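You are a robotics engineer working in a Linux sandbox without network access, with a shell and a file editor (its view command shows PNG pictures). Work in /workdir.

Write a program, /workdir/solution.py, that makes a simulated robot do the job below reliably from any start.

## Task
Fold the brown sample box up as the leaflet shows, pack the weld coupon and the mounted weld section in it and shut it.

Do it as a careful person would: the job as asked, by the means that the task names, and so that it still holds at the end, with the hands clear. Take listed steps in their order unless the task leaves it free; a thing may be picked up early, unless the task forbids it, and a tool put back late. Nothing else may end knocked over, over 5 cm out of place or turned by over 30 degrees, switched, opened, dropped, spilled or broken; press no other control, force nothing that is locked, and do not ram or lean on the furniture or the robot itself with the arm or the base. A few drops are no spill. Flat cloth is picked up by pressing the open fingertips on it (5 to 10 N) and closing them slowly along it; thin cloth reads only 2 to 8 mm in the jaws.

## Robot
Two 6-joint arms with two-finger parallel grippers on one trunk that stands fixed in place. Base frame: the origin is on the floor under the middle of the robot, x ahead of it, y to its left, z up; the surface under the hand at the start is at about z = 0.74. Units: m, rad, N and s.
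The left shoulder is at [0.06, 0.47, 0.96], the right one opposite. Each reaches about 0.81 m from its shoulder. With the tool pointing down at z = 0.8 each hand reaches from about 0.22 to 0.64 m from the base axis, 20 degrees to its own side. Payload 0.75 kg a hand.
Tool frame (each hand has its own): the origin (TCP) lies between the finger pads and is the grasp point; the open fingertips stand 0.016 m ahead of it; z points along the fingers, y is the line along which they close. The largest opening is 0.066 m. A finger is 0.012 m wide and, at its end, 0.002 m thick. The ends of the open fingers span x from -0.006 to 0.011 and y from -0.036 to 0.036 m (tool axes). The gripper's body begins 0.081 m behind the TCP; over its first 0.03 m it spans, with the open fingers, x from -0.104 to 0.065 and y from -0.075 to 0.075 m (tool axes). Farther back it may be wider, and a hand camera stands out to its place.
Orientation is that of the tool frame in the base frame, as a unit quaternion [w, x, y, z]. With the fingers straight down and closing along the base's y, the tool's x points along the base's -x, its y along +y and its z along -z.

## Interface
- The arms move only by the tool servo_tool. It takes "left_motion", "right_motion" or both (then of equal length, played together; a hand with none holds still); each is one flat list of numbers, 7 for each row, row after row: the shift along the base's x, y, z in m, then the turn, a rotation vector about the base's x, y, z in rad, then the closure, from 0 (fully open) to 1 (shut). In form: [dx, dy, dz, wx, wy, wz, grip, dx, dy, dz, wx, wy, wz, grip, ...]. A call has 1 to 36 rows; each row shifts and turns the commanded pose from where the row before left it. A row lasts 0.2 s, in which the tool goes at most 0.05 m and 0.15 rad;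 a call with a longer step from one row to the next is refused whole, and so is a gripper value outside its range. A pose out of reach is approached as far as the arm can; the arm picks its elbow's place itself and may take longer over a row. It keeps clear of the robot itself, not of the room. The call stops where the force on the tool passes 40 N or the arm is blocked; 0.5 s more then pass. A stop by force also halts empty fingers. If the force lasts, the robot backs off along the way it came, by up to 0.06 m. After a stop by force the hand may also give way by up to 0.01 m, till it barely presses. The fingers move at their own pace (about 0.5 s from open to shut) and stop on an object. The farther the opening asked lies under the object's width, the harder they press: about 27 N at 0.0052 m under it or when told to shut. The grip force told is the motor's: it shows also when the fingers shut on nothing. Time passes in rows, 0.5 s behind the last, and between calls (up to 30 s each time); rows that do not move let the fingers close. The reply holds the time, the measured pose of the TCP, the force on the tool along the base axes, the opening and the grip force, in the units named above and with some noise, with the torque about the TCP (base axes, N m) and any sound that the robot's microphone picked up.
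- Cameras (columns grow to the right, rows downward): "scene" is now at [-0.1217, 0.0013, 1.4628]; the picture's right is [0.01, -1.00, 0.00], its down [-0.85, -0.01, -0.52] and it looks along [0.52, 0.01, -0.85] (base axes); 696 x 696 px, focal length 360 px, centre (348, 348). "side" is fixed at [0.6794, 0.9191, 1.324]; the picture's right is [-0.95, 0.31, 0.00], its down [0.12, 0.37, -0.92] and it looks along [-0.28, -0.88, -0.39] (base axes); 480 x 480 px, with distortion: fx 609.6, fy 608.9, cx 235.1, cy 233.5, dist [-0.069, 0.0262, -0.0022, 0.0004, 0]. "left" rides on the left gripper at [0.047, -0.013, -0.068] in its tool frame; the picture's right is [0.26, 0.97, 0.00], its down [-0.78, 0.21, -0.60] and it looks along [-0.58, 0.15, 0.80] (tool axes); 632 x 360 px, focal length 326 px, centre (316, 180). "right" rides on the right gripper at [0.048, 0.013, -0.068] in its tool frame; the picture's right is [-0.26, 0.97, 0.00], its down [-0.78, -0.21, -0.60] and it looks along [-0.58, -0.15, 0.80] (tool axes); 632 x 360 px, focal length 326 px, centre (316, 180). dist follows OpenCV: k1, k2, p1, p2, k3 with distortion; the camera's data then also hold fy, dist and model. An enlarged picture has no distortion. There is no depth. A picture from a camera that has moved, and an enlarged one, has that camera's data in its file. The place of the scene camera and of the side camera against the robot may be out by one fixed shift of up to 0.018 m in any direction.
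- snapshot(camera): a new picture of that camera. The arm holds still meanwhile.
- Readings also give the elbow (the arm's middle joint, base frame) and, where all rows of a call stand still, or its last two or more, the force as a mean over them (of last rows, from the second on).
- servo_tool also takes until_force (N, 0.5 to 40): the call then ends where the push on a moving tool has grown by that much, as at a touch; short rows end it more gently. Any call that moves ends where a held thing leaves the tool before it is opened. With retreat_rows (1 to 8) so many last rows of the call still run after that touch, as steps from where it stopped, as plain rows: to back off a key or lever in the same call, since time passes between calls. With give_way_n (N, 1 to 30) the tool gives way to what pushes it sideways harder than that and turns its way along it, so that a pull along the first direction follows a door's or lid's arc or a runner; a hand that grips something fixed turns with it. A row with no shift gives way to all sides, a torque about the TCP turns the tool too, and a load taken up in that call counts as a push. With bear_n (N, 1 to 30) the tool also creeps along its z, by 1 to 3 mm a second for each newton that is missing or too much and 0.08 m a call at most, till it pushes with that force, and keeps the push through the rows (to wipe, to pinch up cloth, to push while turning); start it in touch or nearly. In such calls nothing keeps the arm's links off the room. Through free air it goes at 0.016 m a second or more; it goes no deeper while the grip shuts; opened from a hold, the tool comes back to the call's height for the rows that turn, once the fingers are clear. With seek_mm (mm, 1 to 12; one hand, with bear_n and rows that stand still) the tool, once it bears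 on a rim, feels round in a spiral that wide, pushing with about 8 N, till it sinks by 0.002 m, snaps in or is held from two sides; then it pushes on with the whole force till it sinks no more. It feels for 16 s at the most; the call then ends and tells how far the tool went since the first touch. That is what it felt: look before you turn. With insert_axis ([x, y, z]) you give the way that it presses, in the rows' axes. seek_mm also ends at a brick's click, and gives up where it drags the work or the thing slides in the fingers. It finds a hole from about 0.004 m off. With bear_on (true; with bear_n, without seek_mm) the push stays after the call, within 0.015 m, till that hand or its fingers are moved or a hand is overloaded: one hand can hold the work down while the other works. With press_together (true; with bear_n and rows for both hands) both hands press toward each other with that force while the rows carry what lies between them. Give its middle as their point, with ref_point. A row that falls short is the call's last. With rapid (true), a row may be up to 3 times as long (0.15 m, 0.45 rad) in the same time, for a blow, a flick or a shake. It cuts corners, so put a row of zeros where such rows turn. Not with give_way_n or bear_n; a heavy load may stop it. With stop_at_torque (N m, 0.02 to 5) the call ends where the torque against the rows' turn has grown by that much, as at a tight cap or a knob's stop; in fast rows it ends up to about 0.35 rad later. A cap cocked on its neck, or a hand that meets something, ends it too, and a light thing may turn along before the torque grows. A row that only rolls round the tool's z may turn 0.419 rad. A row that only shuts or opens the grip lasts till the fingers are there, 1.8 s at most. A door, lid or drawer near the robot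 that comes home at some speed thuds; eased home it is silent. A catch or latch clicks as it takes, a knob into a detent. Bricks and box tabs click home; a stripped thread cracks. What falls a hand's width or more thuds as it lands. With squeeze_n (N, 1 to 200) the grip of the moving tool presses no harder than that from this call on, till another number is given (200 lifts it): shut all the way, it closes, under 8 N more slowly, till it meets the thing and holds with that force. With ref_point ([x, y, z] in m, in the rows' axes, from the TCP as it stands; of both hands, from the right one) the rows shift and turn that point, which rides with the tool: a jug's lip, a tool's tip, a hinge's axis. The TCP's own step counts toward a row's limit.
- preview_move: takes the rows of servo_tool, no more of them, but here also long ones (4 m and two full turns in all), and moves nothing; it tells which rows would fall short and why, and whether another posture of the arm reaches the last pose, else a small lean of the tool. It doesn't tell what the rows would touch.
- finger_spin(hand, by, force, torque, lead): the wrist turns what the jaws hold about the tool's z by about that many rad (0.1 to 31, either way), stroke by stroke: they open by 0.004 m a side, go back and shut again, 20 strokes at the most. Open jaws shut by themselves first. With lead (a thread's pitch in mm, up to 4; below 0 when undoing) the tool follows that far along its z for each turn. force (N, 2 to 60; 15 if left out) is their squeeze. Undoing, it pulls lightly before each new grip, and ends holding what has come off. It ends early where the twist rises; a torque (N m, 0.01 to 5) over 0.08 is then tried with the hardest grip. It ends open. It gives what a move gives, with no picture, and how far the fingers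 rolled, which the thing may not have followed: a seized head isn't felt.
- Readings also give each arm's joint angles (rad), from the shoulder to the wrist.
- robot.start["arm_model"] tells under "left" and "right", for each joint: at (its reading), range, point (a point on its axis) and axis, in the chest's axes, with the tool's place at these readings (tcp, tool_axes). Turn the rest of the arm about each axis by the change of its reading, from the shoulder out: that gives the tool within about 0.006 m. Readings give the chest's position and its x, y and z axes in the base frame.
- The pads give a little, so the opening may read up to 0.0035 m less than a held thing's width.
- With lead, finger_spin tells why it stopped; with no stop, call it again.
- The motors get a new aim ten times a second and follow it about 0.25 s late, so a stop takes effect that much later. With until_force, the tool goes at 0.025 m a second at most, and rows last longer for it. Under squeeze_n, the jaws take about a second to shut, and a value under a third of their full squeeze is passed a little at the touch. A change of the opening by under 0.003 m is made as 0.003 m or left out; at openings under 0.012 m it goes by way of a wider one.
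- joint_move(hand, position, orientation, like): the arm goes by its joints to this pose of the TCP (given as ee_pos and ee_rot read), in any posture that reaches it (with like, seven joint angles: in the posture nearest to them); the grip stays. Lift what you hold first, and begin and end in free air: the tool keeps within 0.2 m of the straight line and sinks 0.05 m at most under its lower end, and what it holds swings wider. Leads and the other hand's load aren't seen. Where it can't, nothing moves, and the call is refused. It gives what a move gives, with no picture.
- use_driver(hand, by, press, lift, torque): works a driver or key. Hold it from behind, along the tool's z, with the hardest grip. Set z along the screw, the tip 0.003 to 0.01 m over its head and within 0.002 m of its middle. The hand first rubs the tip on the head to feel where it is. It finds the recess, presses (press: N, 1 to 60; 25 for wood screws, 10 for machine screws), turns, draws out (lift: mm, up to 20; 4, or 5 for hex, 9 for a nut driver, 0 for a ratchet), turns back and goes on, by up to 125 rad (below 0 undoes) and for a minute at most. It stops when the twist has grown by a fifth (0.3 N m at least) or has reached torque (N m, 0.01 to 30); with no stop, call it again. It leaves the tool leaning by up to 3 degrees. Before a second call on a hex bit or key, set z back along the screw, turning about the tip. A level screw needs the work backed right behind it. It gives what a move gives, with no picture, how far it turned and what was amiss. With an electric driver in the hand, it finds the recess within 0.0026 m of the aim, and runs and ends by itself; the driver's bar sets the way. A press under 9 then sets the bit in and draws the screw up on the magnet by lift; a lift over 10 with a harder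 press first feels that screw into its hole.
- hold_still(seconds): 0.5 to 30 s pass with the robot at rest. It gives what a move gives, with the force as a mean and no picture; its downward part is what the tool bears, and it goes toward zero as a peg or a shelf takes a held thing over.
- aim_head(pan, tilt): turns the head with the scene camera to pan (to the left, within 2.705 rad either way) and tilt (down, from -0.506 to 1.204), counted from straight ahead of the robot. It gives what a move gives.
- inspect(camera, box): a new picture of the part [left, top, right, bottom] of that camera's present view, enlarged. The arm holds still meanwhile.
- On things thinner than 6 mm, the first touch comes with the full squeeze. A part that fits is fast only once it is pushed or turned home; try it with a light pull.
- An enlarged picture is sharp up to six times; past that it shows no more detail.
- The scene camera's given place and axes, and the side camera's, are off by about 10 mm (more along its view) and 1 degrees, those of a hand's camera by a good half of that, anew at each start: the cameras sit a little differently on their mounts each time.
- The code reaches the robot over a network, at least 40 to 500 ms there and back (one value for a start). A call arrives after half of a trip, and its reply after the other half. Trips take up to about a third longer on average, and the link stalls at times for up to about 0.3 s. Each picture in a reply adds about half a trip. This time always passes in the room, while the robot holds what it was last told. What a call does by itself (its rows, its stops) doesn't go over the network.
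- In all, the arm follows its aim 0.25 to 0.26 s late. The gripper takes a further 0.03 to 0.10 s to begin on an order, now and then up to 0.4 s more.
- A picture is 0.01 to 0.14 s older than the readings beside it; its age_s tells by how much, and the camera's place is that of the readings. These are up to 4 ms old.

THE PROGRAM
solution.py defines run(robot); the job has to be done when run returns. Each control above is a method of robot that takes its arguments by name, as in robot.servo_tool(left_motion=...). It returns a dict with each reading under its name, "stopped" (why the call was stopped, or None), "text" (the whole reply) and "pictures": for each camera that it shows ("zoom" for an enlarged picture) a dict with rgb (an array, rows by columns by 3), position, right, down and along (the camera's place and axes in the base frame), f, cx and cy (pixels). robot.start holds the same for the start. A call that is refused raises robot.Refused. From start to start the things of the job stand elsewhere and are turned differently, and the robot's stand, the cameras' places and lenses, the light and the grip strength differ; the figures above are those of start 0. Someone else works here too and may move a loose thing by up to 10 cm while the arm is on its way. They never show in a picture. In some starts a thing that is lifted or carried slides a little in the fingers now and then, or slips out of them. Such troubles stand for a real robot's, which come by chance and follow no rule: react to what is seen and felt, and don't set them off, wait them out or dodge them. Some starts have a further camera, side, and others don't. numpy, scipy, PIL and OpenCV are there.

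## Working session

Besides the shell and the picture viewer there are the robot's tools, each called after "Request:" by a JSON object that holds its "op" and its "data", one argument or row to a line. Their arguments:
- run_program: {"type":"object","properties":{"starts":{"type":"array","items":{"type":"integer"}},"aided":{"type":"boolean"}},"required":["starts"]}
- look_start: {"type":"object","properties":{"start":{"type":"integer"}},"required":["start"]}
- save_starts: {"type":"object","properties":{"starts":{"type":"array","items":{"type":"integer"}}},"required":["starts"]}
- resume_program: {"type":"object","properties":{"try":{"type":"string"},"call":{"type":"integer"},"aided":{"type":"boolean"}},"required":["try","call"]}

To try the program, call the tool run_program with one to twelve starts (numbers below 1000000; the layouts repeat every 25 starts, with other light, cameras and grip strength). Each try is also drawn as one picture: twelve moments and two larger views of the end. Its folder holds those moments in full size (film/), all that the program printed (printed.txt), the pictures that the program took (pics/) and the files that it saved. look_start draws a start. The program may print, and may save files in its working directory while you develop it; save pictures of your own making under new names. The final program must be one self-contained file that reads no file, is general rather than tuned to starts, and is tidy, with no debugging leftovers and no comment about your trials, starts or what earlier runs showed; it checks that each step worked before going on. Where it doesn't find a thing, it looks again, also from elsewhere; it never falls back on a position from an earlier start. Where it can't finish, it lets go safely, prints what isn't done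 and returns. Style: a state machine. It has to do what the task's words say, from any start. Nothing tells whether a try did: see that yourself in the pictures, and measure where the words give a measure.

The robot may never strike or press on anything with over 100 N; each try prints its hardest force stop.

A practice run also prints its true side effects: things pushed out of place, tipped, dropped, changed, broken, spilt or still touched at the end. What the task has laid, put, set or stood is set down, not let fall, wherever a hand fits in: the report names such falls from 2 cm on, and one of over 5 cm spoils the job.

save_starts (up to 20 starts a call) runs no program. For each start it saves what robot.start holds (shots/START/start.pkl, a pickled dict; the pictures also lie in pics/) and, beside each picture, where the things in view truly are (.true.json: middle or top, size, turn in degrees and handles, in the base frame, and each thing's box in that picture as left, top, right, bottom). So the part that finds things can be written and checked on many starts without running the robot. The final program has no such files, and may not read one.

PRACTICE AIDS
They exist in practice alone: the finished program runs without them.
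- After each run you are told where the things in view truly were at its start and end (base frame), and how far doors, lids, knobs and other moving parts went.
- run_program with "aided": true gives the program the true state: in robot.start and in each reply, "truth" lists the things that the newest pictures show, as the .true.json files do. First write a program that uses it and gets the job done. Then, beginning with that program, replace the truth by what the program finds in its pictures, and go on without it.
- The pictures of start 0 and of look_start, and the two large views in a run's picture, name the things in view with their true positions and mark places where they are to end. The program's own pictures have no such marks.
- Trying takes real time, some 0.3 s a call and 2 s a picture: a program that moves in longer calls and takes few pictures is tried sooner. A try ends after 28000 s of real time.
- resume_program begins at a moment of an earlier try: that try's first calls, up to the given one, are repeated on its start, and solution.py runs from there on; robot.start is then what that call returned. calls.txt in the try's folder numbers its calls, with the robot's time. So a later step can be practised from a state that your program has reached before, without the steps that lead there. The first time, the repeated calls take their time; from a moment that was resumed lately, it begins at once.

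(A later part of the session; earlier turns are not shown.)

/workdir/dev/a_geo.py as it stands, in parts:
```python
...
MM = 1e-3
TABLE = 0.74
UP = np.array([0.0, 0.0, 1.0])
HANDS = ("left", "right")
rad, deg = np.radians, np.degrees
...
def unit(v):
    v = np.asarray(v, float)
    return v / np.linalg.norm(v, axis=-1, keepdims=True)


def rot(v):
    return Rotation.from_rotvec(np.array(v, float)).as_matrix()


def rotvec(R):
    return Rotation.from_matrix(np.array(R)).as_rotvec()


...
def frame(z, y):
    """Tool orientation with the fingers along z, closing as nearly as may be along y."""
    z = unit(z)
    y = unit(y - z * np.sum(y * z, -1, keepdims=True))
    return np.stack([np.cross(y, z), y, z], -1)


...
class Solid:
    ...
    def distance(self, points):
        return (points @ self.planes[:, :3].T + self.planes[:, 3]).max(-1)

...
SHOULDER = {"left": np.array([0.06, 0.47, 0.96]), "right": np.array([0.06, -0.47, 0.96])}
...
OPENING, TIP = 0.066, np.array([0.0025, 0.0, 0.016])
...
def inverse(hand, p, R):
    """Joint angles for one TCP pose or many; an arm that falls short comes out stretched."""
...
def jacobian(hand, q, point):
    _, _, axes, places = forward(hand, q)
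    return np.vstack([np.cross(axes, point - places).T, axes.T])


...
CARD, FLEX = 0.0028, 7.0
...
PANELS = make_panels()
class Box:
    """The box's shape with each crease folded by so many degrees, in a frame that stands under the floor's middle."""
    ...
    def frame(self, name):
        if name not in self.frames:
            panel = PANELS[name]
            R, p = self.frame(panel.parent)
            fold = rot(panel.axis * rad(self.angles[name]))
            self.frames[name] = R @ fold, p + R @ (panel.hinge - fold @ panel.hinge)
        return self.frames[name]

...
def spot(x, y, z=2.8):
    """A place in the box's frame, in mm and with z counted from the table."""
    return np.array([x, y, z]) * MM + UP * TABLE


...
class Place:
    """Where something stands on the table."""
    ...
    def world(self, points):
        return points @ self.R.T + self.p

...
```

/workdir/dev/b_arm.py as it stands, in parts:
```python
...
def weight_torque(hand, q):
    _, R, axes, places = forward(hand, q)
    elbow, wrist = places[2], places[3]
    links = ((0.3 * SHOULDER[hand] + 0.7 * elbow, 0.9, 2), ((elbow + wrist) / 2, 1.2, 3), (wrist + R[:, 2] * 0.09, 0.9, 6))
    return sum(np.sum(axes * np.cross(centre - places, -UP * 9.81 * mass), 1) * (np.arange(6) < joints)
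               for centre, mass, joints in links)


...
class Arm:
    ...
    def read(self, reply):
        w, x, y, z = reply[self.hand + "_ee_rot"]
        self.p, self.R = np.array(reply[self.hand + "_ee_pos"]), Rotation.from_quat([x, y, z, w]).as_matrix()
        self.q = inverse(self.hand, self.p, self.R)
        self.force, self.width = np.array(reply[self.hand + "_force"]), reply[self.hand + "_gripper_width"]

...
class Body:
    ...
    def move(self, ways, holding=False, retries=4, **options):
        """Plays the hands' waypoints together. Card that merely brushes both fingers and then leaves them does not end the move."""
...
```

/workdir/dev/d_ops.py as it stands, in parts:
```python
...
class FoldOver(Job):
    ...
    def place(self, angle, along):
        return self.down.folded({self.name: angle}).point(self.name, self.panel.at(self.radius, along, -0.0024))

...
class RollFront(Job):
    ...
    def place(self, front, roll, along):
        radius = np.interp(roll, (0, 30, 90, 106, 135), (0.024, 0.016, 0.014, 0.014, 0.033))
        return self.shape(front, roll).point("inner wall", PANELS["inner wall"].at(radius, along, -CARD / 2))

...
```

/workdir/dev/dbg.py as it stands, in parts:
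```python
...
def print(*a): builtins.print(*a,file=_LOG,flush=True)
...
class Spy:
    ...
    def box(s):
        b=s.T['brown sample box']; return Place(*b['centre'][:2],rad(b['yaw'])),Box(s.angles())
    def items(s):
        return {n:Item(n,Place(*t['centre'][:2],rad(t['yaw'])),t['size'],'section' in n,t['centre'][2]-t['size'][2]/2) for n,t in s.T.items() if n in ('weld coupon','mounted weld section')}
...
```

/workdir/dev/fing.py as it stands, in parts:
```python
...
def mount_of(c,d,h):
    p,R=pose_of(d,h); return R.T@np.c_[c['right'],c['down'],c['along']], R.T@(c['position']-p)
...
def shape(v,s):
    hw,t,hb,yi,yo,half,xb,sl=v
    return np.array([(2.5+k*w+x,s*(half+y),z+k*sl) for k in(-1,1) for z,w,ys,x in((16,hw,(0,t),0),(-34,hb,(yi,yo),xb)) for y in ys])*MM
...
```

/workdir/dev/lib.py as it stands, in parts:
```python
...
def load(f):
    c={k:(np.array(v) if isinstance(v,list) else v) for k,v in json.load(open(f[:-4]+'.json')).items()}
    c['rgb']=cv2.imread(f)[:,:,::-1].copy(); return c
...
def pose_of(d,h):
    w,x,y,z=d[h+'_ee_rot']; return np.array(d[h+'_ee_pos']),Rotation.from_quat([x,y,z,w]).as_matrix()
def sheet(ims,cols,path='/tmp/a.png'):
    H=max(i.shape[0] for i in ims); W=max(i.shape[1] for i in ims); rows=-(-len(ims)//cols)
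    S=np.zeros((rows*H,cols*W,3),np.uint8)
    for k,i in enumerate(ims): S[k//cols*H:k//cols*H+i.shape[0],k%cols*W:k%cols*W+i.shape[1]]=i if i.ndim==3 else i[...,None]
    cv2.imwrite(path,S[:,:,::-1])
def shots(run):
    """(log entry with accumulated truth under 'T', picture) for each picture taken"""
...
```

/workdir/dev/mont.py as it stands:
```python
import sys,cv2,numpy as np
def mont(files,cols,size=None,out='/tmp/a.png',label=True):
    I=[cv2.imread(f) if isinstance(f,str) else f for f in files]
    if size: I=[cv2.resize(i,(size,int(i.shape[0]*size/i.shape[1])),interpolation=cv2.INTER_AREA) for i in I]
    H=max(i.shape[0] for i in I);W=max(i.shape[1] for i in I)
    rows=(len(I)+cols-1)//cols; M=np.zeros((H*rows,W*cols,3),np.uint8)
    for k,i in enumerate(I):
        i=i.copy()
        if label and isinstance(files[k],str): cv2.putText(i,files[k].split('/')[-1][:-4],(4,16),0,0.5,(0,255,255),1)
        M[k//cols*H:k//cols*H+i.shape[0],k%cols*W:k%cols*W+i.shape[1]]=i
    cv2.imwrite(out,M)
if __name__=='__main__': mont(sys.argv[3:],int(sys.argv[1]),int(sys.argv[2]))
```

```bash
cd /workdir/dev; cat > e_see.py <<'E'


# ---------------------------------------------------------------- pictures

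NAMES = list(PANELS)
FINGER_END = {side: np.array([(x + k * half, side * (33 + y), z) for k in (-1, 1)
                              for x, z, half, ys in ((2.5, 16, 5, (0, 1.6)), (-0.34, -34, 18.6, (4.16, 21.7))) for y in ys]) * MM
              for side in (-1, 1)}


def blurred(image, sigma):
    return cv2.GaussianBlur(image.astype(np.float32), (0, 0), sigma)


def sample(image, uv):
    uv = (uv - 0.5).astype(np.float32).reshape(len(uv), -1, 2)
    return cv2.remap(image, uv, None, cv2.INTER_LINEAR, borderMode=cv2.BORDER_REPLICATE)


class View:
    """A picture with its camera. `warm` is high on card and low on the table; `hidden` marks where the robot is in the way."""

    def __init__(self, picture):
        self.R = np.array([picture[axis] for axis in ("right", "down", "along")], float).T
        self.R, self.p = Rotation.from_matrix(self.R).as_matrix(), np.array(picture["position"], float)
        self.f, self.centre = picture["f"], np.array([picture["cx"], picture["cy"]])
        self.rgb = blurred(picture["rgb"], 0.7)
        total = self.rgb.sum(2) + 30
        self.warm, self.light = (self.rgb[..., 0] - self.rgb[..., 2]) / total, np.log(total)
        self.size = np.array(total.shape[::-1])
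        self.hidden = np.zeros(total.shape, np.float32)

    def project(self, points):
        seen = (points - self.p) @ self.R
        return seen[..., :2] / np.maximum(seen[..., 2:], 0.01) * self.f + self.centre

    def on_plane(self, uv, height):
        rays = np.concatenate([(uv - self.centre) / self.f, np.ones_like(uv[..., :1])], -1) @ self.R.T
        return self.p + rays * (height - self.p[2]) / np.minimum(rays[..., 2:], -0.02)

    def gradient(self, points, directions):
        """How the pictures of these points move along these directions when the points move."""
        seen = (points - self.p) @ self.R
        return (np.c_[directions, -np.sum(directions * seen[:, :2], 1) / seen[:, 2]] * self.f / seen[:, 2:]) @ self.R.T


def make_rims(step=0.005):
    """Points along the cut edges of all panels, on both faces: panel, point, the edge's outward normal and the face's."""
    rims = []
    for number, (name, panel) in enumerate(PANELS.items()):
        for a, b in zip(panel.corners, np.roll(panel.corners, -1, 0)):
            out, count = unit(np.cross(b - a, UP)), round(np.linalg.norm(b - a) / step)
            for point in a + np.outer((np.arange(count) + 0.5) / max(count, 1), b - a):
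                joined = any(p.solid.distance(point + out * 0.001) < 0 for n, p in PANELS.items() if n != name)
                rims += [(number, joined, *(point + face * CARD / 2), *out, *face) for face in (UP, -UP)]
    rims = np.array(rims)
    return rims[:, 0].astype(int), rims[:, 1] > 0, rims[:, 2:5], rims[:, 5:8], rims[:, 8:]


RIM_PANEL, RIM_JOINED, RIM_POINT, RIM_OUT, RIM_FACE = make_rims()
FLAT_OUTLINES = [ConvexHull(panel.corners[:, :2]).equations for panel in PANELS.values()]


def hits(frames, eye, points):
    """For each panel and each point, how far along the line of sight the panel lies, with the point at 1."""
    reach = np.full((len(frames), len(points)), np.inf)
    for row, (R, p), outline in zip(reach, frames, FLAT_OUTLINES):
        start, way = (eye - p) @ R, (points - eye) @ R
        share = (np.copysign(CARD / 2, start[2]) - start[2]) / (way[:, 2] + 1e-12)
        inside = ((start[:2] + share[:, None] * way[:, :2]) @ outline[:, :2].T + outline[:, 2]).max(1) < 0
        row[inside & (share > 0)] = share[inside & (share > 0)]
    return reach


class Outline:
    """The box's visible edges in one view: their points, the panels they are on, and whether they stand against other card."""

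    def __init__(self, view, box, margin=0.004):
        frames = [box.frame(name) for name in NAMES]
        R, p = (np.array(part)[RIM_PANEL] for part in zip(*frames))
        points, out, face = ((R @ v[..., None])[..., 0] for v in (RIM_POINT, RIM_OUT, RIM_FACE))
        points = points + p
        sight = unit(points - view.p)
        uv = view.project(points)
        keep = ((np.sum(out * sight, 1) * np.sum(face * sight, 1) < 0) & (sight @ view.R[:, 2] > 0.3)
                & ((uv > 4) & (uv < view.size - 4)).all(1) & (points[:, 2] > TABLE - 0.01))
        keep[keep] = sample(view.hidden, uv[keep])[:, 0] < 0.01
        points, out, face, sight, panel, joined = (v[keep] for v in (points, out, face, sight, RIM_PANEL, RIM_JOINED))
        along = np.cross(out, face)
        across = np.cross(sight, along)
        length = np.linalg.norm(across, axis=1)
        across = across * np.sign(np.sum(across * (out + face), 1))[:, None] / (length[:, None] + 1e-9)
        near, far = (hits(frames, view.p, points + across * gap) for gap in (0.0003, margin))
        near[panel, np.arange(len(panel))] = np.inf
        behind = np.minimum(near.min(0), far.min(0))
        keep = (length > 0.25) & (behind > np.where(joined, 1.012, 1.003))
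        self.points, self.panel, self.free = points[keep], panel[keep], np.isinf(behind[keep])
        self.uv = view.project(self.points)
        tangent = view.project(self.points + along[keep] * 0.001) - self.uv
        normal = unit(tangent[:, ::-1] * [1, -1])
        self.normal = normal * np.sign(np.sum(normal * (view.project(self.points + across[keep] * 0.001) - self.uv), 1))[:, None]

    def profile(self, view, reach):
        """How much each place across each edge looks like that edge, from 0 to 1."""
        steps = np.arange(-reach - 2, reach + 3)
        uv = self.uv[:, None] + self.normal[:, None] * steps[:, None]
        warm, light, hidden = (sample(image, uv) for image in (view.warm, view.light, view.hidden))
        cooler = np.tanh(np.maximum(0, warm[:, :-4] - warm[:, 4:] - 0.01) / 0.25)
        shaded = 0.6 * np.tanh(abs(light[:, 1:-3] - light[:, 3:-1]) / 0.25)
        return np.where(self.free[:, None], cooler, shaded) * (np.maximum(hidden[:, :-4], hidden[:, 4:]) < 0.01)

    def match(self, view, reach):
        """For each edge point, how many pixels farther out the picture has it, and how sure that is."""
        likeness = self.profile(view, reach)
        rows, steps = np.arange(len(likeness)), np.arange(-reach, reach + 1)
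        best = np.clip((likeness * np.exp(-0.7 * (steps / reach) ** 2)).argmax(1), 1, 2 * reach - 1)
        a, b, c = (likeness[rows, best + k] for k in (-1, 0, 1))
        return steps[best] + np.clip((c - a) / np.maximum(2 * (2 * b - a - c), 1e-3), -1, 1), np.clip((b - 0.08) / 0.3, 0, 1)


def silhouette(view, box, scale):
    mask = np.zeros(view.size[::-1] // scale, np.uint8)
    for name, panel in PANELS.items():
        uv = view.project(box.point(name, panel.corners)) / scale - 0.5
        cv2.fillPoly(mask, [np.int32(uv * 8)], 1, cv2.LINE_8, 3)
    return mask
E
cat > pnp.py <<'E'
import os; os.environ['LIB']='a_geo.py b_arm.py e_see.py'
exec(open('/workdir/dev/fing.py').read().split("if __name__")[0])
v,MOUNT=pickle.load(open('/tmp/mounts.pkl','rb'))
def true_place(T):
    from scipy.optimize import least_squares
    A=[];B=[]
    for n,t in T.items():
        k={'lid flap':'flap','right lid wing':'right wing','left lid wing':'left wing'}.get(n[17:],n[17:])
        if k in PANELS and 'ear' not in k and 'wing' not in k: A.append(PANELS[k].hinge); B.append(t['pivot'])
    b=T['brown sample box']; A=np.array(A+[[0,0,0]]); B=np.array(B+[b['centre']])
    return Place(*least_squares(lambda x:(Place(*x).world(A)-B)[:,:2].ravel(),[*b['centre'][:2],rad(b['yaw'])]).x)
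def at(place,angles=None): return Box(angles,(),place.R,place.p+UP*(TABLE+CARD/2))
def coarse(V,box):
    s=4; card=cv2.resize(np.clip((V.warm-0.05)/0.06,-1,1)*(1-V.hidden),tuple(V.size//s),interpolation=cv2.INTER_AREA)
    size,c=V.size.copy(),V.centre.copy(); V.size=size+2*64; V.centre=c+64; m=silhouette(V,box,s).astype(np.float32); V.size,V.centre=size,c
    sc=cv2.matchTemplate(m,card.astype(np.float32),cv2.TM_CCORR); j,i=np.unravel_index(sc.argmax(),sc.shape); du=64-np.array([i,j])*s
    V.R=V.R@rot([du[1]/V.f,-du[0]/V.f,0])
def pnp(V,box,reaches=(24,16,16,10,10,6,4,4,3,3),sp=0.02,sr=0.08):
    x=np.zeros(6)
    for reach in reaches:
        O=Outline(V,box); e,w=O.match(V,reach); w=w*O.free; G=V.gradient(O.points,O.normal); J=-np.c_[G,np.cross(O.points-V.p,G)]
        P=np.diag(1/np.r_[[sp]*3,[sr]*3]**2); d=np.zeros(6); s=max(0.7,reach/4)
        for it in range(5):
            W=w/(1+((e-J@d)/(s if it else 3*s))**2)/s**2; H=J.T@(J*W[:,None])+P; d=np.linalg.solve(H,J.T@(W*e)-P@x)
        x+=d; V.p=V.p+d[:3]; V.R=rot(d[3:])@V.R
    r=(e-J@d)[w>0.5]; return H,len(r),np.mean(abs(r)<1.5),np.median(abs(r)),O
def fingers(P):
    g=np.percentile(np.array(P).astype(np.float32).mean(-1),70,axis=0)
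    return cv2.dilate((g<78).astype(np.uint8),np.ones((9,9))).astype(np.float32)
if __name__=='__main__':
    OUT={}
    for run in sorted(glob.glob('/workdir/runs/047_*')):
        SH=shots(run); place=true_place(SH[-1][0]['T']); box=at(place); ims=[]
        for h in HANDS:
            S=[(d,load(f)) for d,f in SH if h in f]; hid=fingers([c['rgb'] for d,c in S]); m=MOUNT[(run[-11:],h)]; rows=[]
            for d,c in S:
                Rm,pm=mount_of(c,d,h); Rm=Rm@rot(m[3:]); pm=pm+m[:3]; p,R=pose_of(d,h)
                V=View(c); V.hidden=hid; V.R,V.p=R@Rm,p+R@pm; coarse(V,box); H,n,inl,med,O=pnp(V,box)
                Rt=V.R@Rm.T; pt=V.p-Rt@pm; C=np.linalg.inv(H)
                rows.append(dict(p=p,R=R,pt=pt,Rt=Rt,H=H,cam=V.p,n=n,inl=inl,q=np.array(d[h+'_joint angles'])))
                if run.endswith(sys.argv[1]): print(h[0],n,'%.2f %.2f'%(inl,med),((pt+Rt@TIP-p-R@TIP)*1000).round(1),deg(rotvec(Rt@R.T)).round(1),(np.sqrt(np.diag(C))[:3]*1000).round(1),deg(inverse(h,pt,Rt)-inverse(h,p,R)).round(1))
                im=c['rgb'].copy()
                for u in O.uv[O.free]: cv2.circle(im,np.int32(u),2,(0,0,255),-1)
                ims.append(cv2.resize(im,None,fx=0.5,fy=0.5,interpolation=cv2.INTER_AREA))
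            OUT[run[-11:],h]=rows
        if run.endswith(sys.argv[1]): sheet(ims[:12]+ims[20:32],6,'/tmp/b.png')
    pickle.dump(OUT,open('/tmp/pnp.pkl','wb'))
E
time python3 pnp.py start10
```

```text
l 34 1.00 0.09 [-2.5 -1.9 -3.4] [-0.9  1.5 -0.3] [1.1 0.6 0.7] [ 0.2 -0.2  0.2 -1.6 -1.3  0.6]
l 57 1.00 0.13 [-4.2 -3.  -2. ] [-0.7  0.3 -0.5] [0.5 0.7 0.3] [-0.3  0.1  0.3  0.7 -0.9 -1.1]
l 105 0.98 0.11 [-3.9 -2.7 -4.4] [-1.2  0.5 -0.4] [1.2 0.7 2.2] [-0.2  0.   0.9  0.6 -1.7 -1.6]
l 88 1.00 0.09 [ 0.3 -2.2  1. ] [-1.6 -0.3 -0.3] [2.4 1.  1.1] [ 0.2 -0.7  1.7 -1.7 -2.1  1.8]
l 52 0.98 0.16 [ 1.3 -3.6  2.1] [-1.2 -0.4  0.3] [0.8 0.8 0.4] [-0.  -0.   0.2 -1.1 -1.2  0.5]
l 121 0.97 0.12 [-3.5 -4.1 -2.2] [-1.3  0.1 -0.5] [0.6 0.9 0.3] [-0.2 -0.4  1.3 -0.6 -2.1  0.2]
l 75 1.00 0.08 [-2.2 -4.3 -0.6] [-1.1  0.2 -0.5] [2.8 3.3 1. ] [-0.1 -0.   0.4 -0.7 -1.4  0.2]
l 181 0.99 0.10 [-2.2 -3.7  0.4] [-1.5 -0.4 -0.2] [0.6 0.3 0.3] [-0.1 -0.7  1.5 -1.  -2.1  0.8]
l 145 1.00 0.15 [-1.8 -4.   0.3] [-1.6 -0.2  0. ] [0.5 0.2 0.2] [-0.1 -0.7  1.5 -1.3 -2.   0.9]
l 182 0.99 0.18 [-4.1 -4.2 -0.6] [-1.3 -0.1 -0.2] [0.1 0.4 0.4] [-0.4 -0.1  0.7  0.1 -1.8 -0.5]
l 158 0.99 0.09 [-3.2 -5.5  0.5] [-1.4 -0.1 -0. ] [0.5 0.5 0.8] [-0.4 -0.3  0.6 -0.8 -1.6  0.1]
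l 87 1.00 0.14 [-1.  -4.3  2.5] [-1.3 -0.5 -0.1] [1.7 0.8 0.2] [-0.2 -0.3  0.6 -0.8 -1.5  0.4]
l 161 0.99 0.12 [-0.3 -3.9  0.3] [-1.3 -0.  -0.5] [0.4 0.2 0.3] [ 0.1 -0.2  0.6 -1.2 -1.3  1. ]
l 81 1.00 0.16 [-2.5 -3.6 -2.2] [-1.4 -0.3 -0.8] [0.6 2.  1.4] [-0.1 -0.7  1.9 -0.6 -2.7  0.5]
l 136 0.99 0.12 [-1.8 -3.4  1.1] [-1.7 -0.5  0.1] [0.7 0.4 0.4] [-0.1 -1.   2.3 -1.3 -2.5  1.4]
l 90 1.00 0.18 [-3.  -3.9 -0.7] [-1.5  0.1 -0.3] [0.4 0.2 0.3] [-0.2 -0.6  1.2 -1.  -1.8  0.5]
l 88 1.00 0.10 [ 0.6 -2.2  0.8] [-1.6 -0.3 -0.3] [2.4 1.  1.1] [ 0.2 -0.6  1.6 -1.7 -2.1  1.9]
l 106 0.99 0.12 [-4.1 -2.6 -4.6] [-1.2  0.4 -0.4] [1.1 0.7 2.1] [-0.2  0.   1.1  0.7 -1.8 -1.8]
l 55 1.00 0.17 [-4.1 -2.6 -1.7] [-0.8  0.3 -0.5] [0.5 0.8 0.3] [-0.3  0.   0.5  0.8 -1.  -1.3]
l 24 1.00 0.09 [-3.  -2.4 -2.2] [-0.9  1.5 -0.4] [4.5 3.4 0.8] [ 0.2 -0.3  0.2 -1.7 -1.3  1. ]
r 63 0.98 0.12 [ 1.1 -0.5 -4.9] [-2.3 -1.2 -1.2] [1.5 2.3 2. ] [ 0.8  0.6 -0.7 -2.3 -0.1  2.5]
r 50 1.00 0.20 [-7.1  3.3 -2.9] [-1.2 -0.1 -0.2] [1.8 0.5 0.2] [ 1.3 -0.5  1.1 -1.3 -1.2  1.9]
r 87 0.99 0.15 [-3.6  3.4 -2.2] [-0.6  1.1  0.1] [0.9 0.8 0.7] [ 1.   0.4 -0.4 -2.1  0.3  3.1]
r 76 1.00 0.06 [-0.1  2.4  0.4] [-1.4 -3.7 -1.3] [1.9 1.  1.9] [ 1.2  0.4 -0.3 -2.5  0.2  3.5]
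r 99 1.00 0.08 [ 0.9 -0.2  0.2] [-0.7 -1.6 -1.2] [1.5 1.6 0.9] [ 0.8  0.1  0.1 -2.7 -0.   3.2]
r 115 0.97 0.07 [1.  4.5 0.3] [-0.4 -1.7 -1.7] [2.  0.9 1.2] [ 0.8  1.3 -2.2 -1.7  1.1  2.7]
r 36 0.94 0.22 [-3.5  2.9 -1.7] [-1.   1.4 -0. ] [1.8 3.3 1. ] [ 0.8  0.4 -0.8 -1.9  0.9  3.1]
r 90 1.00 0.07 [-5.1  2.6 -5.3] [-1.5  0.9 -0.6] [4.3 5.2 1. ] [ 0.9 -0.1  0.4 -1.5 -0.7  2.3]
r 103 0.98 0.08 [0.9 0.8 0.4] [-2.3 -1.7 -1.8] [1.2 2.3 0.6] [ 1.2  0.5 -0.9 -2.9  0.7  3.6]
r 34 0.97 0.11 [-4.1  2.2 -1.9] [-0.9  0.  -0.6] [3.  3.3 3. ] [ 0.9 -0.   0.1 -1.6 -0.4  2.5]
r 109 0.99 0.10 [2.2 5.6 3.1] [-0.1 -2.8 -0.5] [0.5 0.6 0.6] [ 1.2  0.7 -0.7 -2.7  0.7  3.3]
r 96 0.99 0.13 [-2.7  4.  -4.4] [-1.6  0.8 -0.6] [0.5 0.3 0.7] [ 1.1  0.4 -0.4 -1.9 -0.3  3. ]
r 69 0.97 0.14 [-2.6 -1.9 -3.7] [-3.2 -0.4 -0.8] [0.6 0.7 0.5] [ 1.   0.1 -0.  -2.4  0.1  3.1]
r 105 1.00 0.15 [ 0.4  2.6 -0.8] [-1.1 -1.2 -1.4] [0.9 0.8 0.2] [ 0.9  0.3 -0.4 -1.7 -0.1  2.8]
r 73 1.00 0.14 [-7.2  1.2 -5.5] [-3.1  0.8 -0.1] [1.4 0.2 0.3] [ 1.3 -0.5  0.8 -2.2 -0.9  2.9]
r 77 1.00 0.17 [-0.7  2.2 -0.6] [-1.5 -0.8 -1.1] [1.5 1.1 1.1] [ 1.   0.3 -0.5 -1.8  0.4  2.9]
r 74 1.00 0.07 [-0.1  2.8  0.4] [-1.4 -3.7 -1.3] [1.9 1.  1.9] [ 1.2  0.6 -0.6 -2.4  0.4  3.5]
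r 89 0.99 0.13 [-3.8  3.5 -2.2] [-0.6  1.1  0.1] [0.9 0.8 0.7] [ 1.1  0.3 -0.3 -2.1  0.3  3.1]
r 51 1.00 0.19 [-6.9  3.1 -2.6] [-1.2  0.  -0.2] [1.7 0.5 0.2] [ 1.2 -0.5  1.  -1.3 -1.1  1.9]
r 61 0.97 0.18 [ 2.7 -0.6 -8.1] [-1.7 -1.4 -0.7] [1.5 2.4 2.1] [ 0.6  0.6 -0.  -2.  -1.1  1.5]
real	0m11.080s
user	0m10.302s
sys	0m0.373s
```

```bash
cd /workdir/dev; cat > cal.py <<'E'
exec(open('/workdir/dev/lib.py').read())
OUT=pickle.load(open('/tmp/pnp.pkl','rb'))
def skew(v): return np.array([[0,-v[2],v[1]],[v[2],0,-v[0]],[-v[1],v[0],0]])
def data(key):
    h=key[1]; D=[]; qp=None
    for r in OUT[key]:
        q=inverse(h,r['p'],r['R']); tip=r['p']+r['R']@TIP
        y=np.r_[r['pt']+r['Rt']@TIP-tip,rotvec(r['Rt']@r['R'].T)]
        A=np.eye(6); A[:3,3:]=-skew(tip-r['cam']); C=A@np.linalg.inv(r['H'])@A.T*0.25+np.diag(np.r_[[0.0003]*3,[0.001]*3]**2)
        if r['inl']>0.85 and r['n']>30: D.append(dict(h=h,q=q,y=y,C=C,J=jacobian(h,q,tip),R=r['R'],tip=tip,w=weight_torque(h,q),dq=np.sign(q-qp) if qp is not None else np.zeros(6)))
        qp=q
    return D
def feats(d,model):
    J,R=d['J'],d['R']; F=[];S=[]
    def add(cols,s): F.append(cols); S.extend(np.broadcast_to(s,cols.shape[1]))
    add(J,0.03)
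    add(np.r_[R,np.zeros((3,3))],0.001); add(np.r_[np.zeros((3,3)),R],0.005)
    add(np.r_[np.eye(3),np.zeros((3,3))][:,:2],0.0005)
    if 'base' in model: add(np.r_[np.eye(3),np.zeros((3,3))],0.005); add(np.r_[-skew(d['tip']-SHOULDER[d['h']]),np.eye(3)][:,:2],0.01)
    if 'w' in model: add((J*d['w'])[:,1:5],[0.005,0.005,0.02,0.02])
    if 'dq' in model: add(J*d['dq'],0.01)
    if 'sw' in model: add((J*np.tanh(d['w']/0.05))[:,3:4],0.01)
    if 'sin' in model: add(J*np.sin(d['q']),0.02); add(J*np.cos(d['q']),0.02)
    if 'sin2' in model: add(J*np.sin(2*d['q']),0.01); add(J*np.cos(2*d['q']),0.01)
    if 'lin' in model: add(J*d['q'],0.02)
    if 'w6' in model: add(J[:,5:]*R[2,1],0.02)
    return np.hstack(F),np.array(S)
def fit(D,model):
    S=feats(D[0],model)[1]; H=np.diag(1/S**2); g=0
    for d in D: F=feats(d,model)[0]; W=np.linalg.inv(d['C']); H=H+F.T@W@F; g=g+F.T@W@d['y']
    return np.linalg.solve(H,g),H
def evid(D,model):
    x,H=fit(D,model); S=feats(D[0],model)[1]
    chi=sum(e@np.linalg.solve(d['C'],e) for d in D for e in [d['y']-feats(d,model)[0]@x])
    return chi/len(D)/6,chi+np.sum((x/S)**2)+np.linalg.slogdet(H*S*S[:,None])[1]
if __name__=='__main__':
    DD={k:data(k) for k in OUT}
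    for k,D in DD.items(): Y=np.array([d['y'] for d in D]); print(k,len(D),Y.mean(0)[:3]*1000,Y.std(0)[:3]*1000,deg(Y.mean(0)[3:]).round(1))
    for model in ([],['base'],['w'],['dq'],['sin'],['lin'],['w6'],['base','w'],['base','w','dq'],['base','w','sw'],['base','w','sin'],['base','w','lin'],['base','w','w6'],['base','w','sin','sin2']):
        E=np.array([evid(D,model) for D in DD.values()]); loo=[]
        for D in DD.values():
            for i,d in enumerate(D):
                if np.trace(d['C'][:3,:3])<0.001**2: loo.append((d['y']-feats(d,model)[0]@fit(D[:i]+D[i+1:],model)[0]))
        loo=np.array(loo); print(model,E[:,0].round(1),'%.0f'%E[:,1].sum(),len(loo),np.sqrt((loo**2).mean(0))[:3]*1000,deg(np.sqrt((loo**2).mean(0))[3:]).round(2))
E
python3 cal.py
```

```text
('047_start10', 'left') 19 [-2.211 -3.452 -0.7  ] [1.655 0.897 1.967] [-1.3  0.  -0.3]
('047_start10', 'right') 20 [-1.908  2.198 -2.112] [3.078 1.826 2.592] [-1.4 -0.7 -0.8]
('047_start13', 'left') 18 [-5.392 -9.364  0.731] [5.532 4.579 3.802] [-2.4 -1.2  0.7]
('047_start13', 'right') 16 [ 0.774 -5.812 -0.838] [5.403 3.982 3.348] [ 1.8  1.5 -1.6]
('/047_start2', 'left') 20 [ 2.778  5.914 -3.422] [3.489 2.416 1.541] [ 2.8 -0.1 -3.6]
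('/047_start2', 'right') 20 [-1.542 -0.661 -1.658] [1.092 0.871 1.064] [ 1.4 -0.2 -3.8]
('047_start24', 'left') 20 [-1.3  -1.37  0.18] [1.462 2.428 1.529] [-0.3 -0.1  0.2]
('047_start24', 'right') 19 [ 2.145 -6.256  0.641] [2.057 4.15  2.706] [-0.3  2.2  2.2]
[] [2.7 3.5 6.9 2.7 2.1 2.9 2.3 2.7] 4392 107 [0.971 0.822 0.837] [0.2  0.3  0.12]
['base'] [2.  3.1 5.4 2.4 1.5 2.2 2.3 2.2] 3314 107 [0.918 0.751 0.827] [0.18 0.28 0.12]
['w'] [2.6 3.2 6.5 2.7 2.  2.5 2.2 2.6] 4359 107 [0.976 0.841 0.833] [0.21 0.3  0.13]
['dq'] [2.7 3.3 6.1 2.7 2.  2.7 2.2 2.7] 4549 107 [0.992 0.863 0.859] [0.21 0.3  0.13]
['sin'] [2.3 2.9 5.3 2.3 2.  2.4 1.9 2.4] 4317 107 [0.989 0.778 0.863] [0.22 0.31 0.15]
['lin'] [2.4 3.3 5.7 2.5 2.  2.5 2.  2.6] 4324 107 [1.026 0.789 0.855] [0.2  0.3  0.14]
['w6'] [2.7 3.5 6.9 2.7 2.1 2.9 2.3 2.7] 4410 107 [0.974 0.826 0.836] [0.2  0.3  0.12]
['base', 'w'] [2.  2.9 4.6 2.1 1.5 2.  2.2 2. ] 3291 107 [0.923 0.775 0.797] [0.18 0.28 0.12]
['base', 'w', 'dq'] [1.9 2.8 4.1 1.9 1.3 2.  2.1 2. ] 3517 107 [0.934 0.78  0.796] [0.18 0.29 0.12]
['base', 'w', 'sw'] [1.8 2.9 4.6 1.9 1.5 2.  2.2 2. ] 3298 107 [0.928 0.77  0.796] [0.18 0.28 0.12]
['base', 'w', 'sin'] [1.6 2.5 3.7 1.7 1.4 1.8 1.8 1.8] 3375 107 [0.948 0.725 0.863] [0.18 0.29 0.13]
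['base', 'w', 'lin'] [1.7 2.7 4.  1.9 1.4 1.9 2.  2. ] 3353 107 [0.96  0.723 0.829] [0.18 0.28 0.13]
['base', 'w', 'w6'] [2.  2.9 4.6 2.  1.5 2.  2.2 1.9] 3316 107 [0.925 0.773 0.796] [0.18 0.28 0.12]
['base', 'w', 'sin', 'sin2'] [1.5 2.3 3.4 1.7 1.4 1.7 1.7 1.7] 3482 107 [0.971 0.694 0.886] [0.19 0.29 0.14]
```

```bash
cd /workdir/dev; cat > /tmp/c2.py <<'E'
exec(open('/workdir/dev/cal.py').read().split("if __name__")[0])
for k in OUT:
    D=data(k); x,H=fit(D,['base','w'])
    print(k[0][-7:],k[1][0],'q',deg(x[:6]).round(1),'mt',(x[6:9]*1000).round(1),deg(x[9:12]).round(2),'base',(x[14:17]*1000+np.r_[x[12:14],0]*1000).round(1),deg(x[17:19]).round(2),'w',(x[19:]*1000).round(1))
D=data(('047_start13','left')); x,H=fit(D,['base'])
for d in D: print(((d['y']-feats(d,['base'])[0]@x)[:3]*1000).round(1),deg((d['y']-feats(d,['base'])[0]@x)[3:]).round(2),(np.sqrt(np.diag(d['C']))[:3]*1000).round(1),deg(d['q']).round(0))
E
python3 /tmp/c2.py
```

```text
start10 l q [ 0.1  0.9 -0.5 -1.1 -0.9  0.7] mt [ 0.8 -0.3 -0.1] [ 0.03 -0.05  0.02] base [-3.1  1.5 -1.6] [-0.45 -0.49] w [-0.  -0.3  2.1 -0.2]
start10 r q [ 0.8 -0.  -0.1 -2.2 -0.1  2.8] mt [ 1.1 -0.2 -0.4] [0.2  0.43 0.08] base [ 0.1  3.  -1.4] [ 0.01 -0.21] w [0.1 1.1 6.2 5.2]
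start13 l q [ 0.1  2.4 -1.9 -0.5 -3.5 -0.6] mt [-0.4  0.9 -0.1] [-0.17  0.11 -0.02] base [-12.3   0.    2.9] [-0.81 -0.79] w [-1.3  6.1  9.8  2. ]
start13 r q [-1.2  1.1  0.   3.8 -0.5 -1.7] mt [2.  0.7 2.2] [ 0.3   0.03 -0.05] base [-1.2 -3.   1.8] [ 0.52 -0.78] w [-0.7  1.8 16.8 -1.5]
_start2 l q [-0.2  1.1 -0.3  0.7  2.   3.3] mt [ 2.1  0.3 -0.7] [-0.15  0.12  0.09] base [ 8.1 -2.2  2.7] [-0.18 -0.32] w [-0.6  2.1  4.9 -1.2]
_start2 r q [-0.3  0.2 -0.   1.  -0.4  3.3] mt [ 0.6 -0.8 -0.6] [ 0.19 -0.09  0.09] base [-1.1 -0.1 -2. ] [ 0.12 -0.35] w [-0.2  1.7 -0.1 -6.3]
start24 l q [-0.4 -0.1 -0.2  0.5 -0.1 -1. ] mt [-0.2  0.4  0.3] [-0.04  0.21 -0.03] base [ 0.2  0.1 -1.4] [-0.12 -0.1 ] w [0.2 0.2 4.5 2.7]
start24 r q [-0.5  0.2 -0.1  2.   1.6 -4. ] mt [ 1.3 -0.5  0.3] [ 0.15  0.2  -0.11] base [ 7.8 -1.9 -0. ] [ 0.3  -0.19] w [-0.3  1.7  5.6  2.6]
[-2.2 -0.2  0.4] [ 0.22 -0.34 -0.05] [0.8 0.6 0.9] [-51.  41.  74. -23.  21. -91.]
[ 0.2 -0.6 -0.9] [ 0.08 -0.04  0.03] [0.3 0.3 0.3] [-45.  18. 111. -64.  35.  -3.]
[0.9 3.5 0.6] [-0.23  0.86  0.08] [0.6 0.7 0.3] [-60.  32.  96.  63.  22. 108.]
[-0.6  0.3  0. ] [ 0.03 -0.1  -0.01] [0.3 0.3 0.3] [-43.  51.  56. -19.  96.  25.]
[ 0.1  0.1 -0. ] [-0.03 -0.17 -0.07] [0.5 0.5 0.6] [-70.  31.  92.  36.  51. 124.]
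[-0.7  0.6 -0. ] [-0.12  0.07  0.09] [0.3 0.4 0.4] [-61.  47.  58.   0.  59.   1.]
[ 1.6 -0.7 -0.2] [-0.09  0.23 -0.21] [0.3 0.4 0.3] [-55.  29.  88.  17.  62.  29.]
[-3.8 -2.3  1. ] [ 0.46 -2.36 -0.13] [0.7 1.9 1.4] [-60.  29.  92.  16.  51. 113.]
[0.5 0.1 0.3] [0.09 0.15 0.09] [0.3 0.4 0.3] [-75.  45.  64.  44.  85.  38.]
[ 0.1  0.  -0.3] [-0.11  0.02  0.03] [0.4 0.5 0.5] [ -37.   35.   86.  -35.   46. -137.]
[-0.1 -1.  -0.8] [ 0.05 -0.25 -0.04] [0.3 0.3 0.4] [-64.  30.  84.  14.  73.  22.]
[ 0.8  1.1 -0.4] [-0.5   0.34 -0.01] [0.4 0.5 0.4] [-51.  53.  52.  10.  86.  69.]
[ 0.6 -0.7 -1.7] [ 0.06 -0.02 -0.05] [0.5 0.4 0.5] [ -59.   18.  104.   -3.   28. -115.]
[1.1 3.3 2.3] [ 0.    0.43 -0.06] [1.5 0.9 1.4] [-56.  52.  50.  13.  70.  93.]
[-0.4  0.1  0.4] [ 0.05 -0.1   0.  ] [0.3 0.3 0.3] [-43.  51.  56. -19.  96.  25.]
[1.4 3.8 0.9] [-0.36  1.02  0.09] [0.7 0.8 0.3] [-60.  32.  96.  63.  22. 108.]
[ 0.4 -0.7 -0.9] [ 0.08 -0.04  0.01] [0.3 0.3 0.3] [-45.  18. 111. -63.  35.  -3.]
[-2.2 -0.3  1. ] [ 0.27 -0.27  0.02] [0.9 0.6 0.9] [-50.  41.  76. -23.  21. -90.]
```

```bash
cd /workdir/dev
cat > /tmp/t.py <<'E'
exec(open('/workdir/dev/lib.py').read())
ims=[]
for s in range(25):
    c=load(f'/workdir/shots/{s}/pics/000_scene.png'); im=c['rgb'][70:470].copy(); im=cv2.resize(im,None,fx=0.55,fy=0.55,interpolation=cv2.INTER_AREA)
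    cv2.putText(im,str(s),(4,20),0,0.7,(255,255,0),2); ims.append(im)
sheet(ims,5,'/tmp/b.png')
E
python3 /tmp/t.py
```

```text
(no output)
```

View /tmp/b.png

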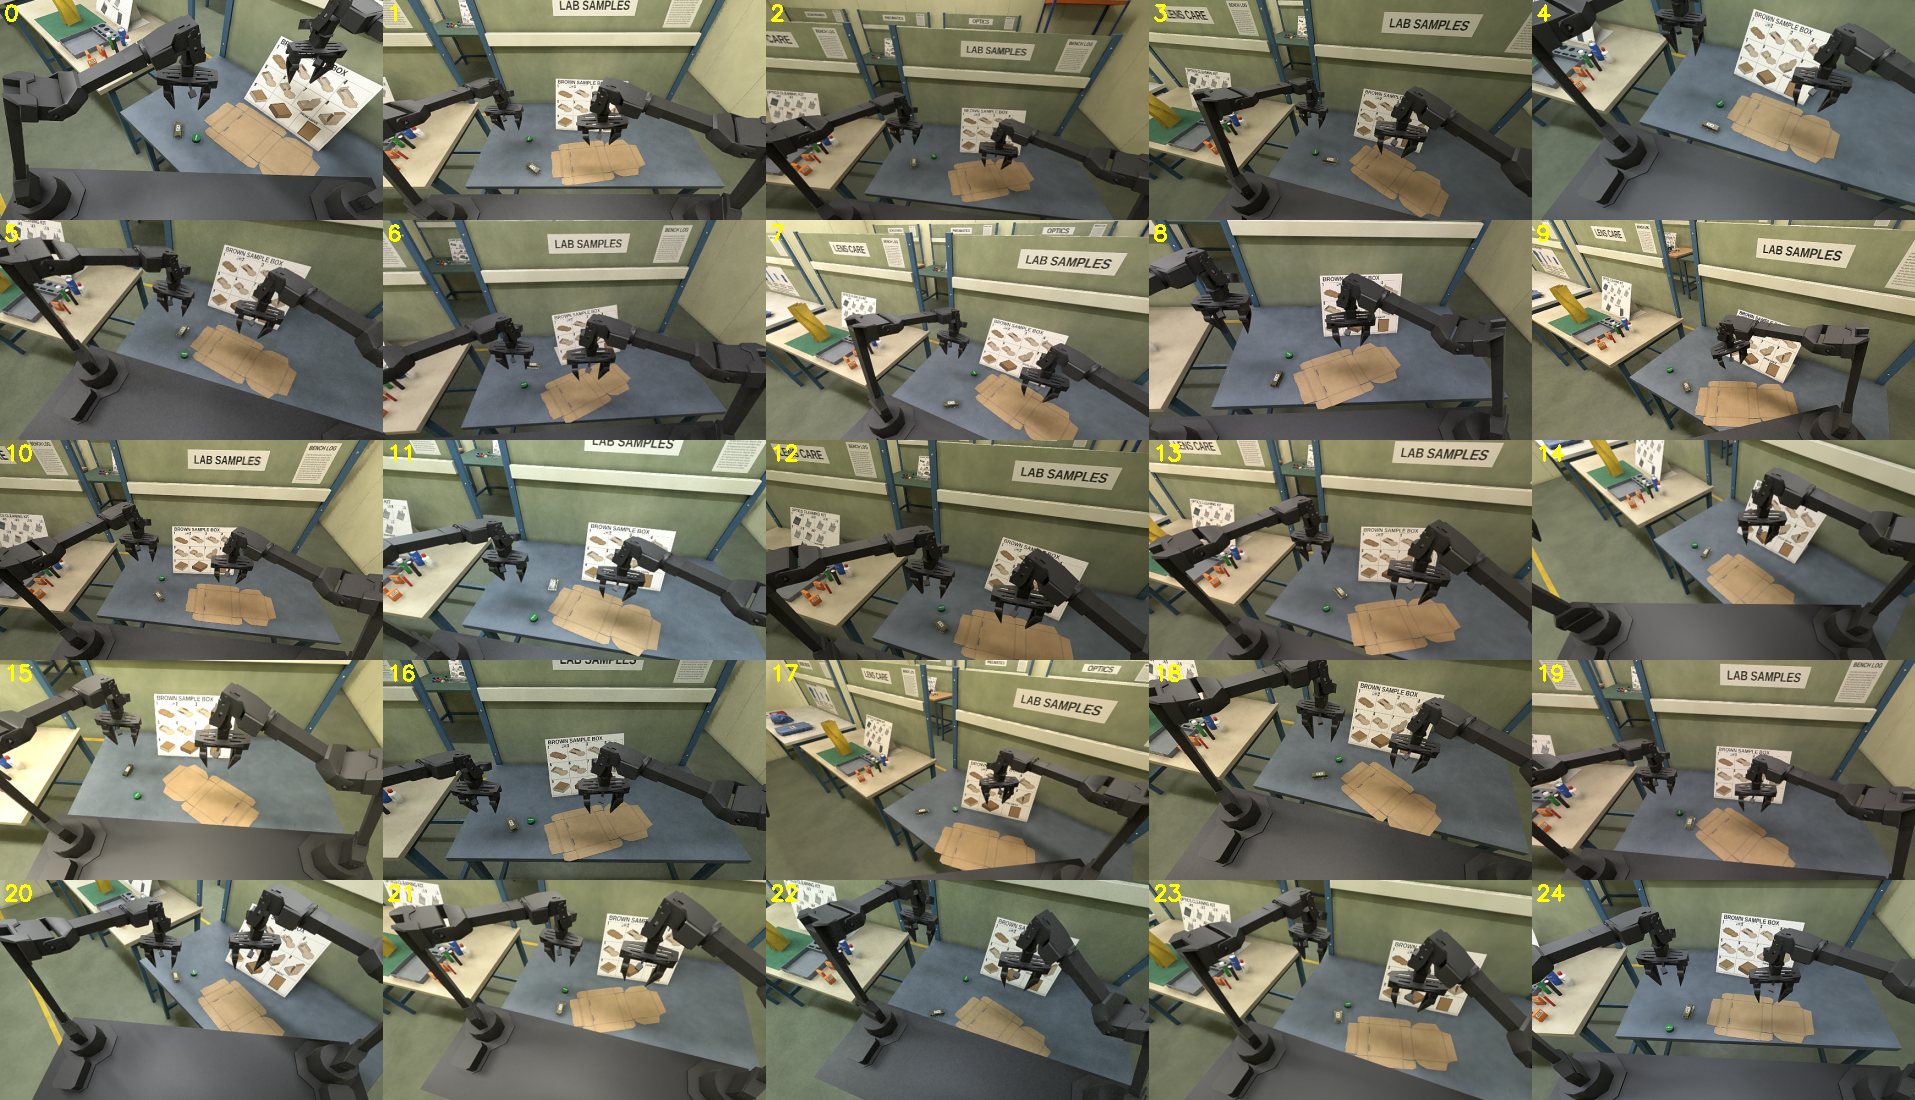

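```bash
cd /workdir/dev; cat > /tmp/t.py <<'E'
exec(open('/workdir/dev/lib.py').read())
for s in range(25):
    c=load(f'/workdir/shots/{s}/pics/000_scene.png'); p=c['position']; T={}
    for f in glob.glob(f'/workdir/shots/{s}/pics/*.true.json'):
        for t in json.load(open(f))['things']: T[t['name']]=t
    g=lambda n:(*np.round(np.array(T[n]['centre'][:2])*1000).astype(int).tolist(),int(T[n]['yaw'])) if n in T else None
    st=pickle.load(open(f'/workdir/shots/{s}/start.pkl','rb'))
    print(s,p.round(2),round(c['f']),c['rgb'].shape[0],'hid %.2f'%(p[0]+(0.185-p[0])*(p[2]-0.74)/(p[2]-0.833)),'z%.2f'%T['brown sample box']['centre'][2],g('brown sample box'),g('weld coupon'),g('mounted weld section'),g('sample box leaflet'),st['chest position'][2])
E
python3 /tmp/t.py | tr -d ','; ls /workdir/runs | grep start31
```

```text
0 [-0.12  0.    1.46] 360 696 hid 0.23 z0.74 (432 -221 137) (432 88 -180) (384 5 178) (556 -446 -137) 0.96
1 [-0.11  0.    1.47] 290 696 hid 0.23 z0.74 (417 -56 -173) (362 224 52) (574 281 3) None 0.96
2 [-0.1   0.01  1.49] 273 696 hid 0.23 z0.74 (444 -81 -162) (510 349 -161) (578 233 -120) None 0.9601
3 [-0.11  0.03  1.48] 278 696 hid 0.23 z0.74 (443 -53 155) (413 255 -85) (446 360 32) None 0.96
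4 [-0.13  0.03  1.46] 329 696 hid 0.23 z0.74 (473 11 171) (340 258 82) (484 262 166) None 0.96
5 [-0.13  0.03  1.46] 306 696 hid 0.23 z0.74 (414 3 164) (464 272 -8) (318 209 -73) None 0.9601
6 [-0.11 -0.01  1.48] 297 696 hid 0.23 z0.74 (427 -57 -154) (644 204 -98) (487 238 114) None 0.9602
7 [-0.11  0.05  1.49] 287 696 hid 0.23 z0.74 (488 43 161) (312 314 -59) (579 288 57) None 0.9599
8 [-0.11 -0.    1.47] 338 696 hid 0.23 z0.74 (403 -25 -159) (388 246 166) (532 207 -122) None 0.9599
9 [-0.11 -0.02  1.48] 304 696 hid 0.23 z0.74 (362 -177 164) (517 48 12) (670 137 95) None 0.9599
10 [-0.11  0.01  1.48] 273 696 hid 0.23 z0.74 (433 -84 180) (434 280 43) (581 296 -99) None 0.9601
11 [-0.11  0.02  1.48] 334 696 hid 0.23 z0.74 (435 37 165) (573 251 -176) (345 286 -17) None 0.96
12 [-0.1   0.03  1.49] 346 696 hid 0.23 z0.74 (450 12 -177) (419 276 57) (521 313 -54) None 0.9601
13 [-0.11  0.04  1.48] 320 696 hid 0.23 z0.74 (404 -5 -152) (522 282 -127) (389 309 140) None 0.9599
14 [-0.12  0.    1.46] 287 696 hid 0.23 z0.74 (369 -98 136) (559 104 -24) (618 179 108) None 0.9597
15 [-0.13  0.01  1.46] 316 696 hid 0.23 z0.74 (339 -80 -36) (518 421 169) (350 330 161) None 0.9601
16 [-0.11  0.    1.48] 350 696 hid 0.23 z0.74 (466 -50 -162) (490 306 -148) (512 216 113) None 0.9599
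17 [-0.11 -0.01  1.48] 288 696 hid 0.23 z0.74 (345 -150 157) (627 124 97) (623 -90 -150) (650 -361 -114) 0.9599
18 [-0.13  0.02  1.46] 308 696 hid 0.23 z0.74 (415 -26 151) (415 284 -66) (552 218 -41) None 0.96
19 [-0.11  0.01  1.48] 298 696 hid 0.23 z0.74 (373 -7 144) (418 223 0) (480 296 20) None 0.96
20 [-0.13  0.01  1.46] 287 696 hid 0.23 z0.74 (378 -140 128) (557 194 22) (592 88 29) None 0.9599
21 [-0.13  0.02  1.46] 280 696 hid 0.23 z0.74 (373 -7 -156) (309 227 5) (432 240 84) None 0.96
22 [-0.13  0.03  1.46] 283 696 hid 0.23 z0.74 (308 5 160) (266 298 -58) (561 234 -172) None 0.96
23 [-0.12  0.03  1.47] 321 696 hid 0.23 z0.74 (353 -2 -166) (408 263 -159) (501 241 -51) None 0.9599
24 [-0.12  0.01  1.47] 334 696 hid 0.23 z0.74 (464 -66 174) (471 224 -7) (361 294 101) None 0.9601
016_start31
```

```bash
cd /workdir/dev; cat > /tmp/t.py <<'E'
import os; os.environ['LIB']='a_geo.py b_arm.py e_see.py'
exec(open('/workdir/dev/lib.py').read())
for s in range(25):
    c=load(f'/workdir/shots/{s}/pics/000_scene.png'); V=View(c); T={}
    for f in glob.glob(f'/workdir/shots/{s}/pics/*.true.json'):
        for t in json.load(open(f))['things']: T[t['name']]=t
    b=T['brown sample box']; P=Place(*b['centre'][:2],rad(b['yaw']))
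    def st(pts):
        uv=V.project(pts); c=sample(V.rgb,uv)[:,0]; c=np.median(c,0); return c.astype(int),round((c[0]-c[2])/(c.sum()+30),2),round((2*c[1]-c[0]-c[2])/(c.sum()+30),2)
    g=np.array([(x,y,0.74) for x in np.arange(0.3,0.6,0.01) for y in np.arange(-0.45,0.4,0.01)])
    card=st(P.world(np.array([spot(x,y) for x in range(-80,80,10) for y in range(-120,100,10)])))
    a=st(g); print(s,'table',*a,'card',*card,'d %.2f'%(card[1]-a[1]))
E
python3 /tmp/t.py; python3 mont.py 4 480 /workdir/runs/045_start{2,11,21,24}/pics/003_zoom.png /workdir/runs/045_start{2,11,21,24}/pics/004_zoom.png
```

```text
0 table [135 143 131] 0.01 0.05 card [203 174 134] 0.13 0.02 d 0.12
1 table [147 143 121] 0.06 0.04 card [197 165 119] 0.15 0.03 d 0.09
2 table [91 90 78] 0.05 0.04 card [130 105  72] 0.17 0.02 d 0.12
3 table [91 88 74] 0.06 0.04 card [123 101  69] 0.17 0.03 d 0.11
4 table [124 123 115] 0.02 0.02 card [178 157 118] 0.12 0.03 d 0.10
5 table [122 113  99] 0.06 0.01 card [167 142 104] 0.14 0.03 d 0.08
6 table [100 107 103] -0.01 0.03 card [159 133  99] 0.14 0.02 d 0.15
7 table [117 120 109] 0.02 0.04 card [186 153 113] 0.15 0.02 d 0.13
8 table [119 118 109] 0.03 0.02 card [177 146 111] 0.14 0.01 d 0.11
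9 table [130 126 105] 0.06 0.04 card [195 159 113] 0.17 0.02 d 0.11
10 table [117 117 101] 0.04 0.04 card [165 135  94] 0.17 0.02 d 0.13
11 table [141 142 136] 0.01 0.02 card [205 181 140] 0.12 0.03 d 0.11
12 table [94 94 77] 0.06 0.06 card [142 115  78] 0.18 0.03 d 0.12
13 table [116 112  93] 0.07 0.04 card [164 131  92] 0.17 0.02 d 0.10
14 table [122 124 109] 0.03 0.04 card [181 151 112] 0.15 0.02 d 0.12
15 table [142 149 133] 0.02 0.05 card [222 184 126] 0.17 0.04 d 0.15
16 table [102 107  96] 0.02 0.05 card [142 123  90] 0.13 0.04 d 0.11
17 table [114 115  95] 0.05 0.06 card [187 151 102] 0.18 0.03 d 0.13
18 table [106 107  94] 0.03 0.04 card [165 135  93] 0.17 0.03 d 0.14
19 table [96 97 95] 0.01 0.01 card [173 140 103] 0.16 0.01 d 0.15
20 table [136 143 127] 0.02 0.05 card [201 173 131] 0.13 0.03 d 0.11
21 table [125 131 113] 0.03 0.06 card [190 160 112] 0.16 0.04 d 0.13
22 table [85 98 99] -0.05 0.04 card [154 138 104] 0.12 0.04 d 0.17
23 table [101 110 101] 0.0 0.05 card [165 140  98] 0.15 0.04 d 0.15
24 table [121 126 115] 0.02 0.04 card [171 149 114] 0.12 0.03 d 0.10
```

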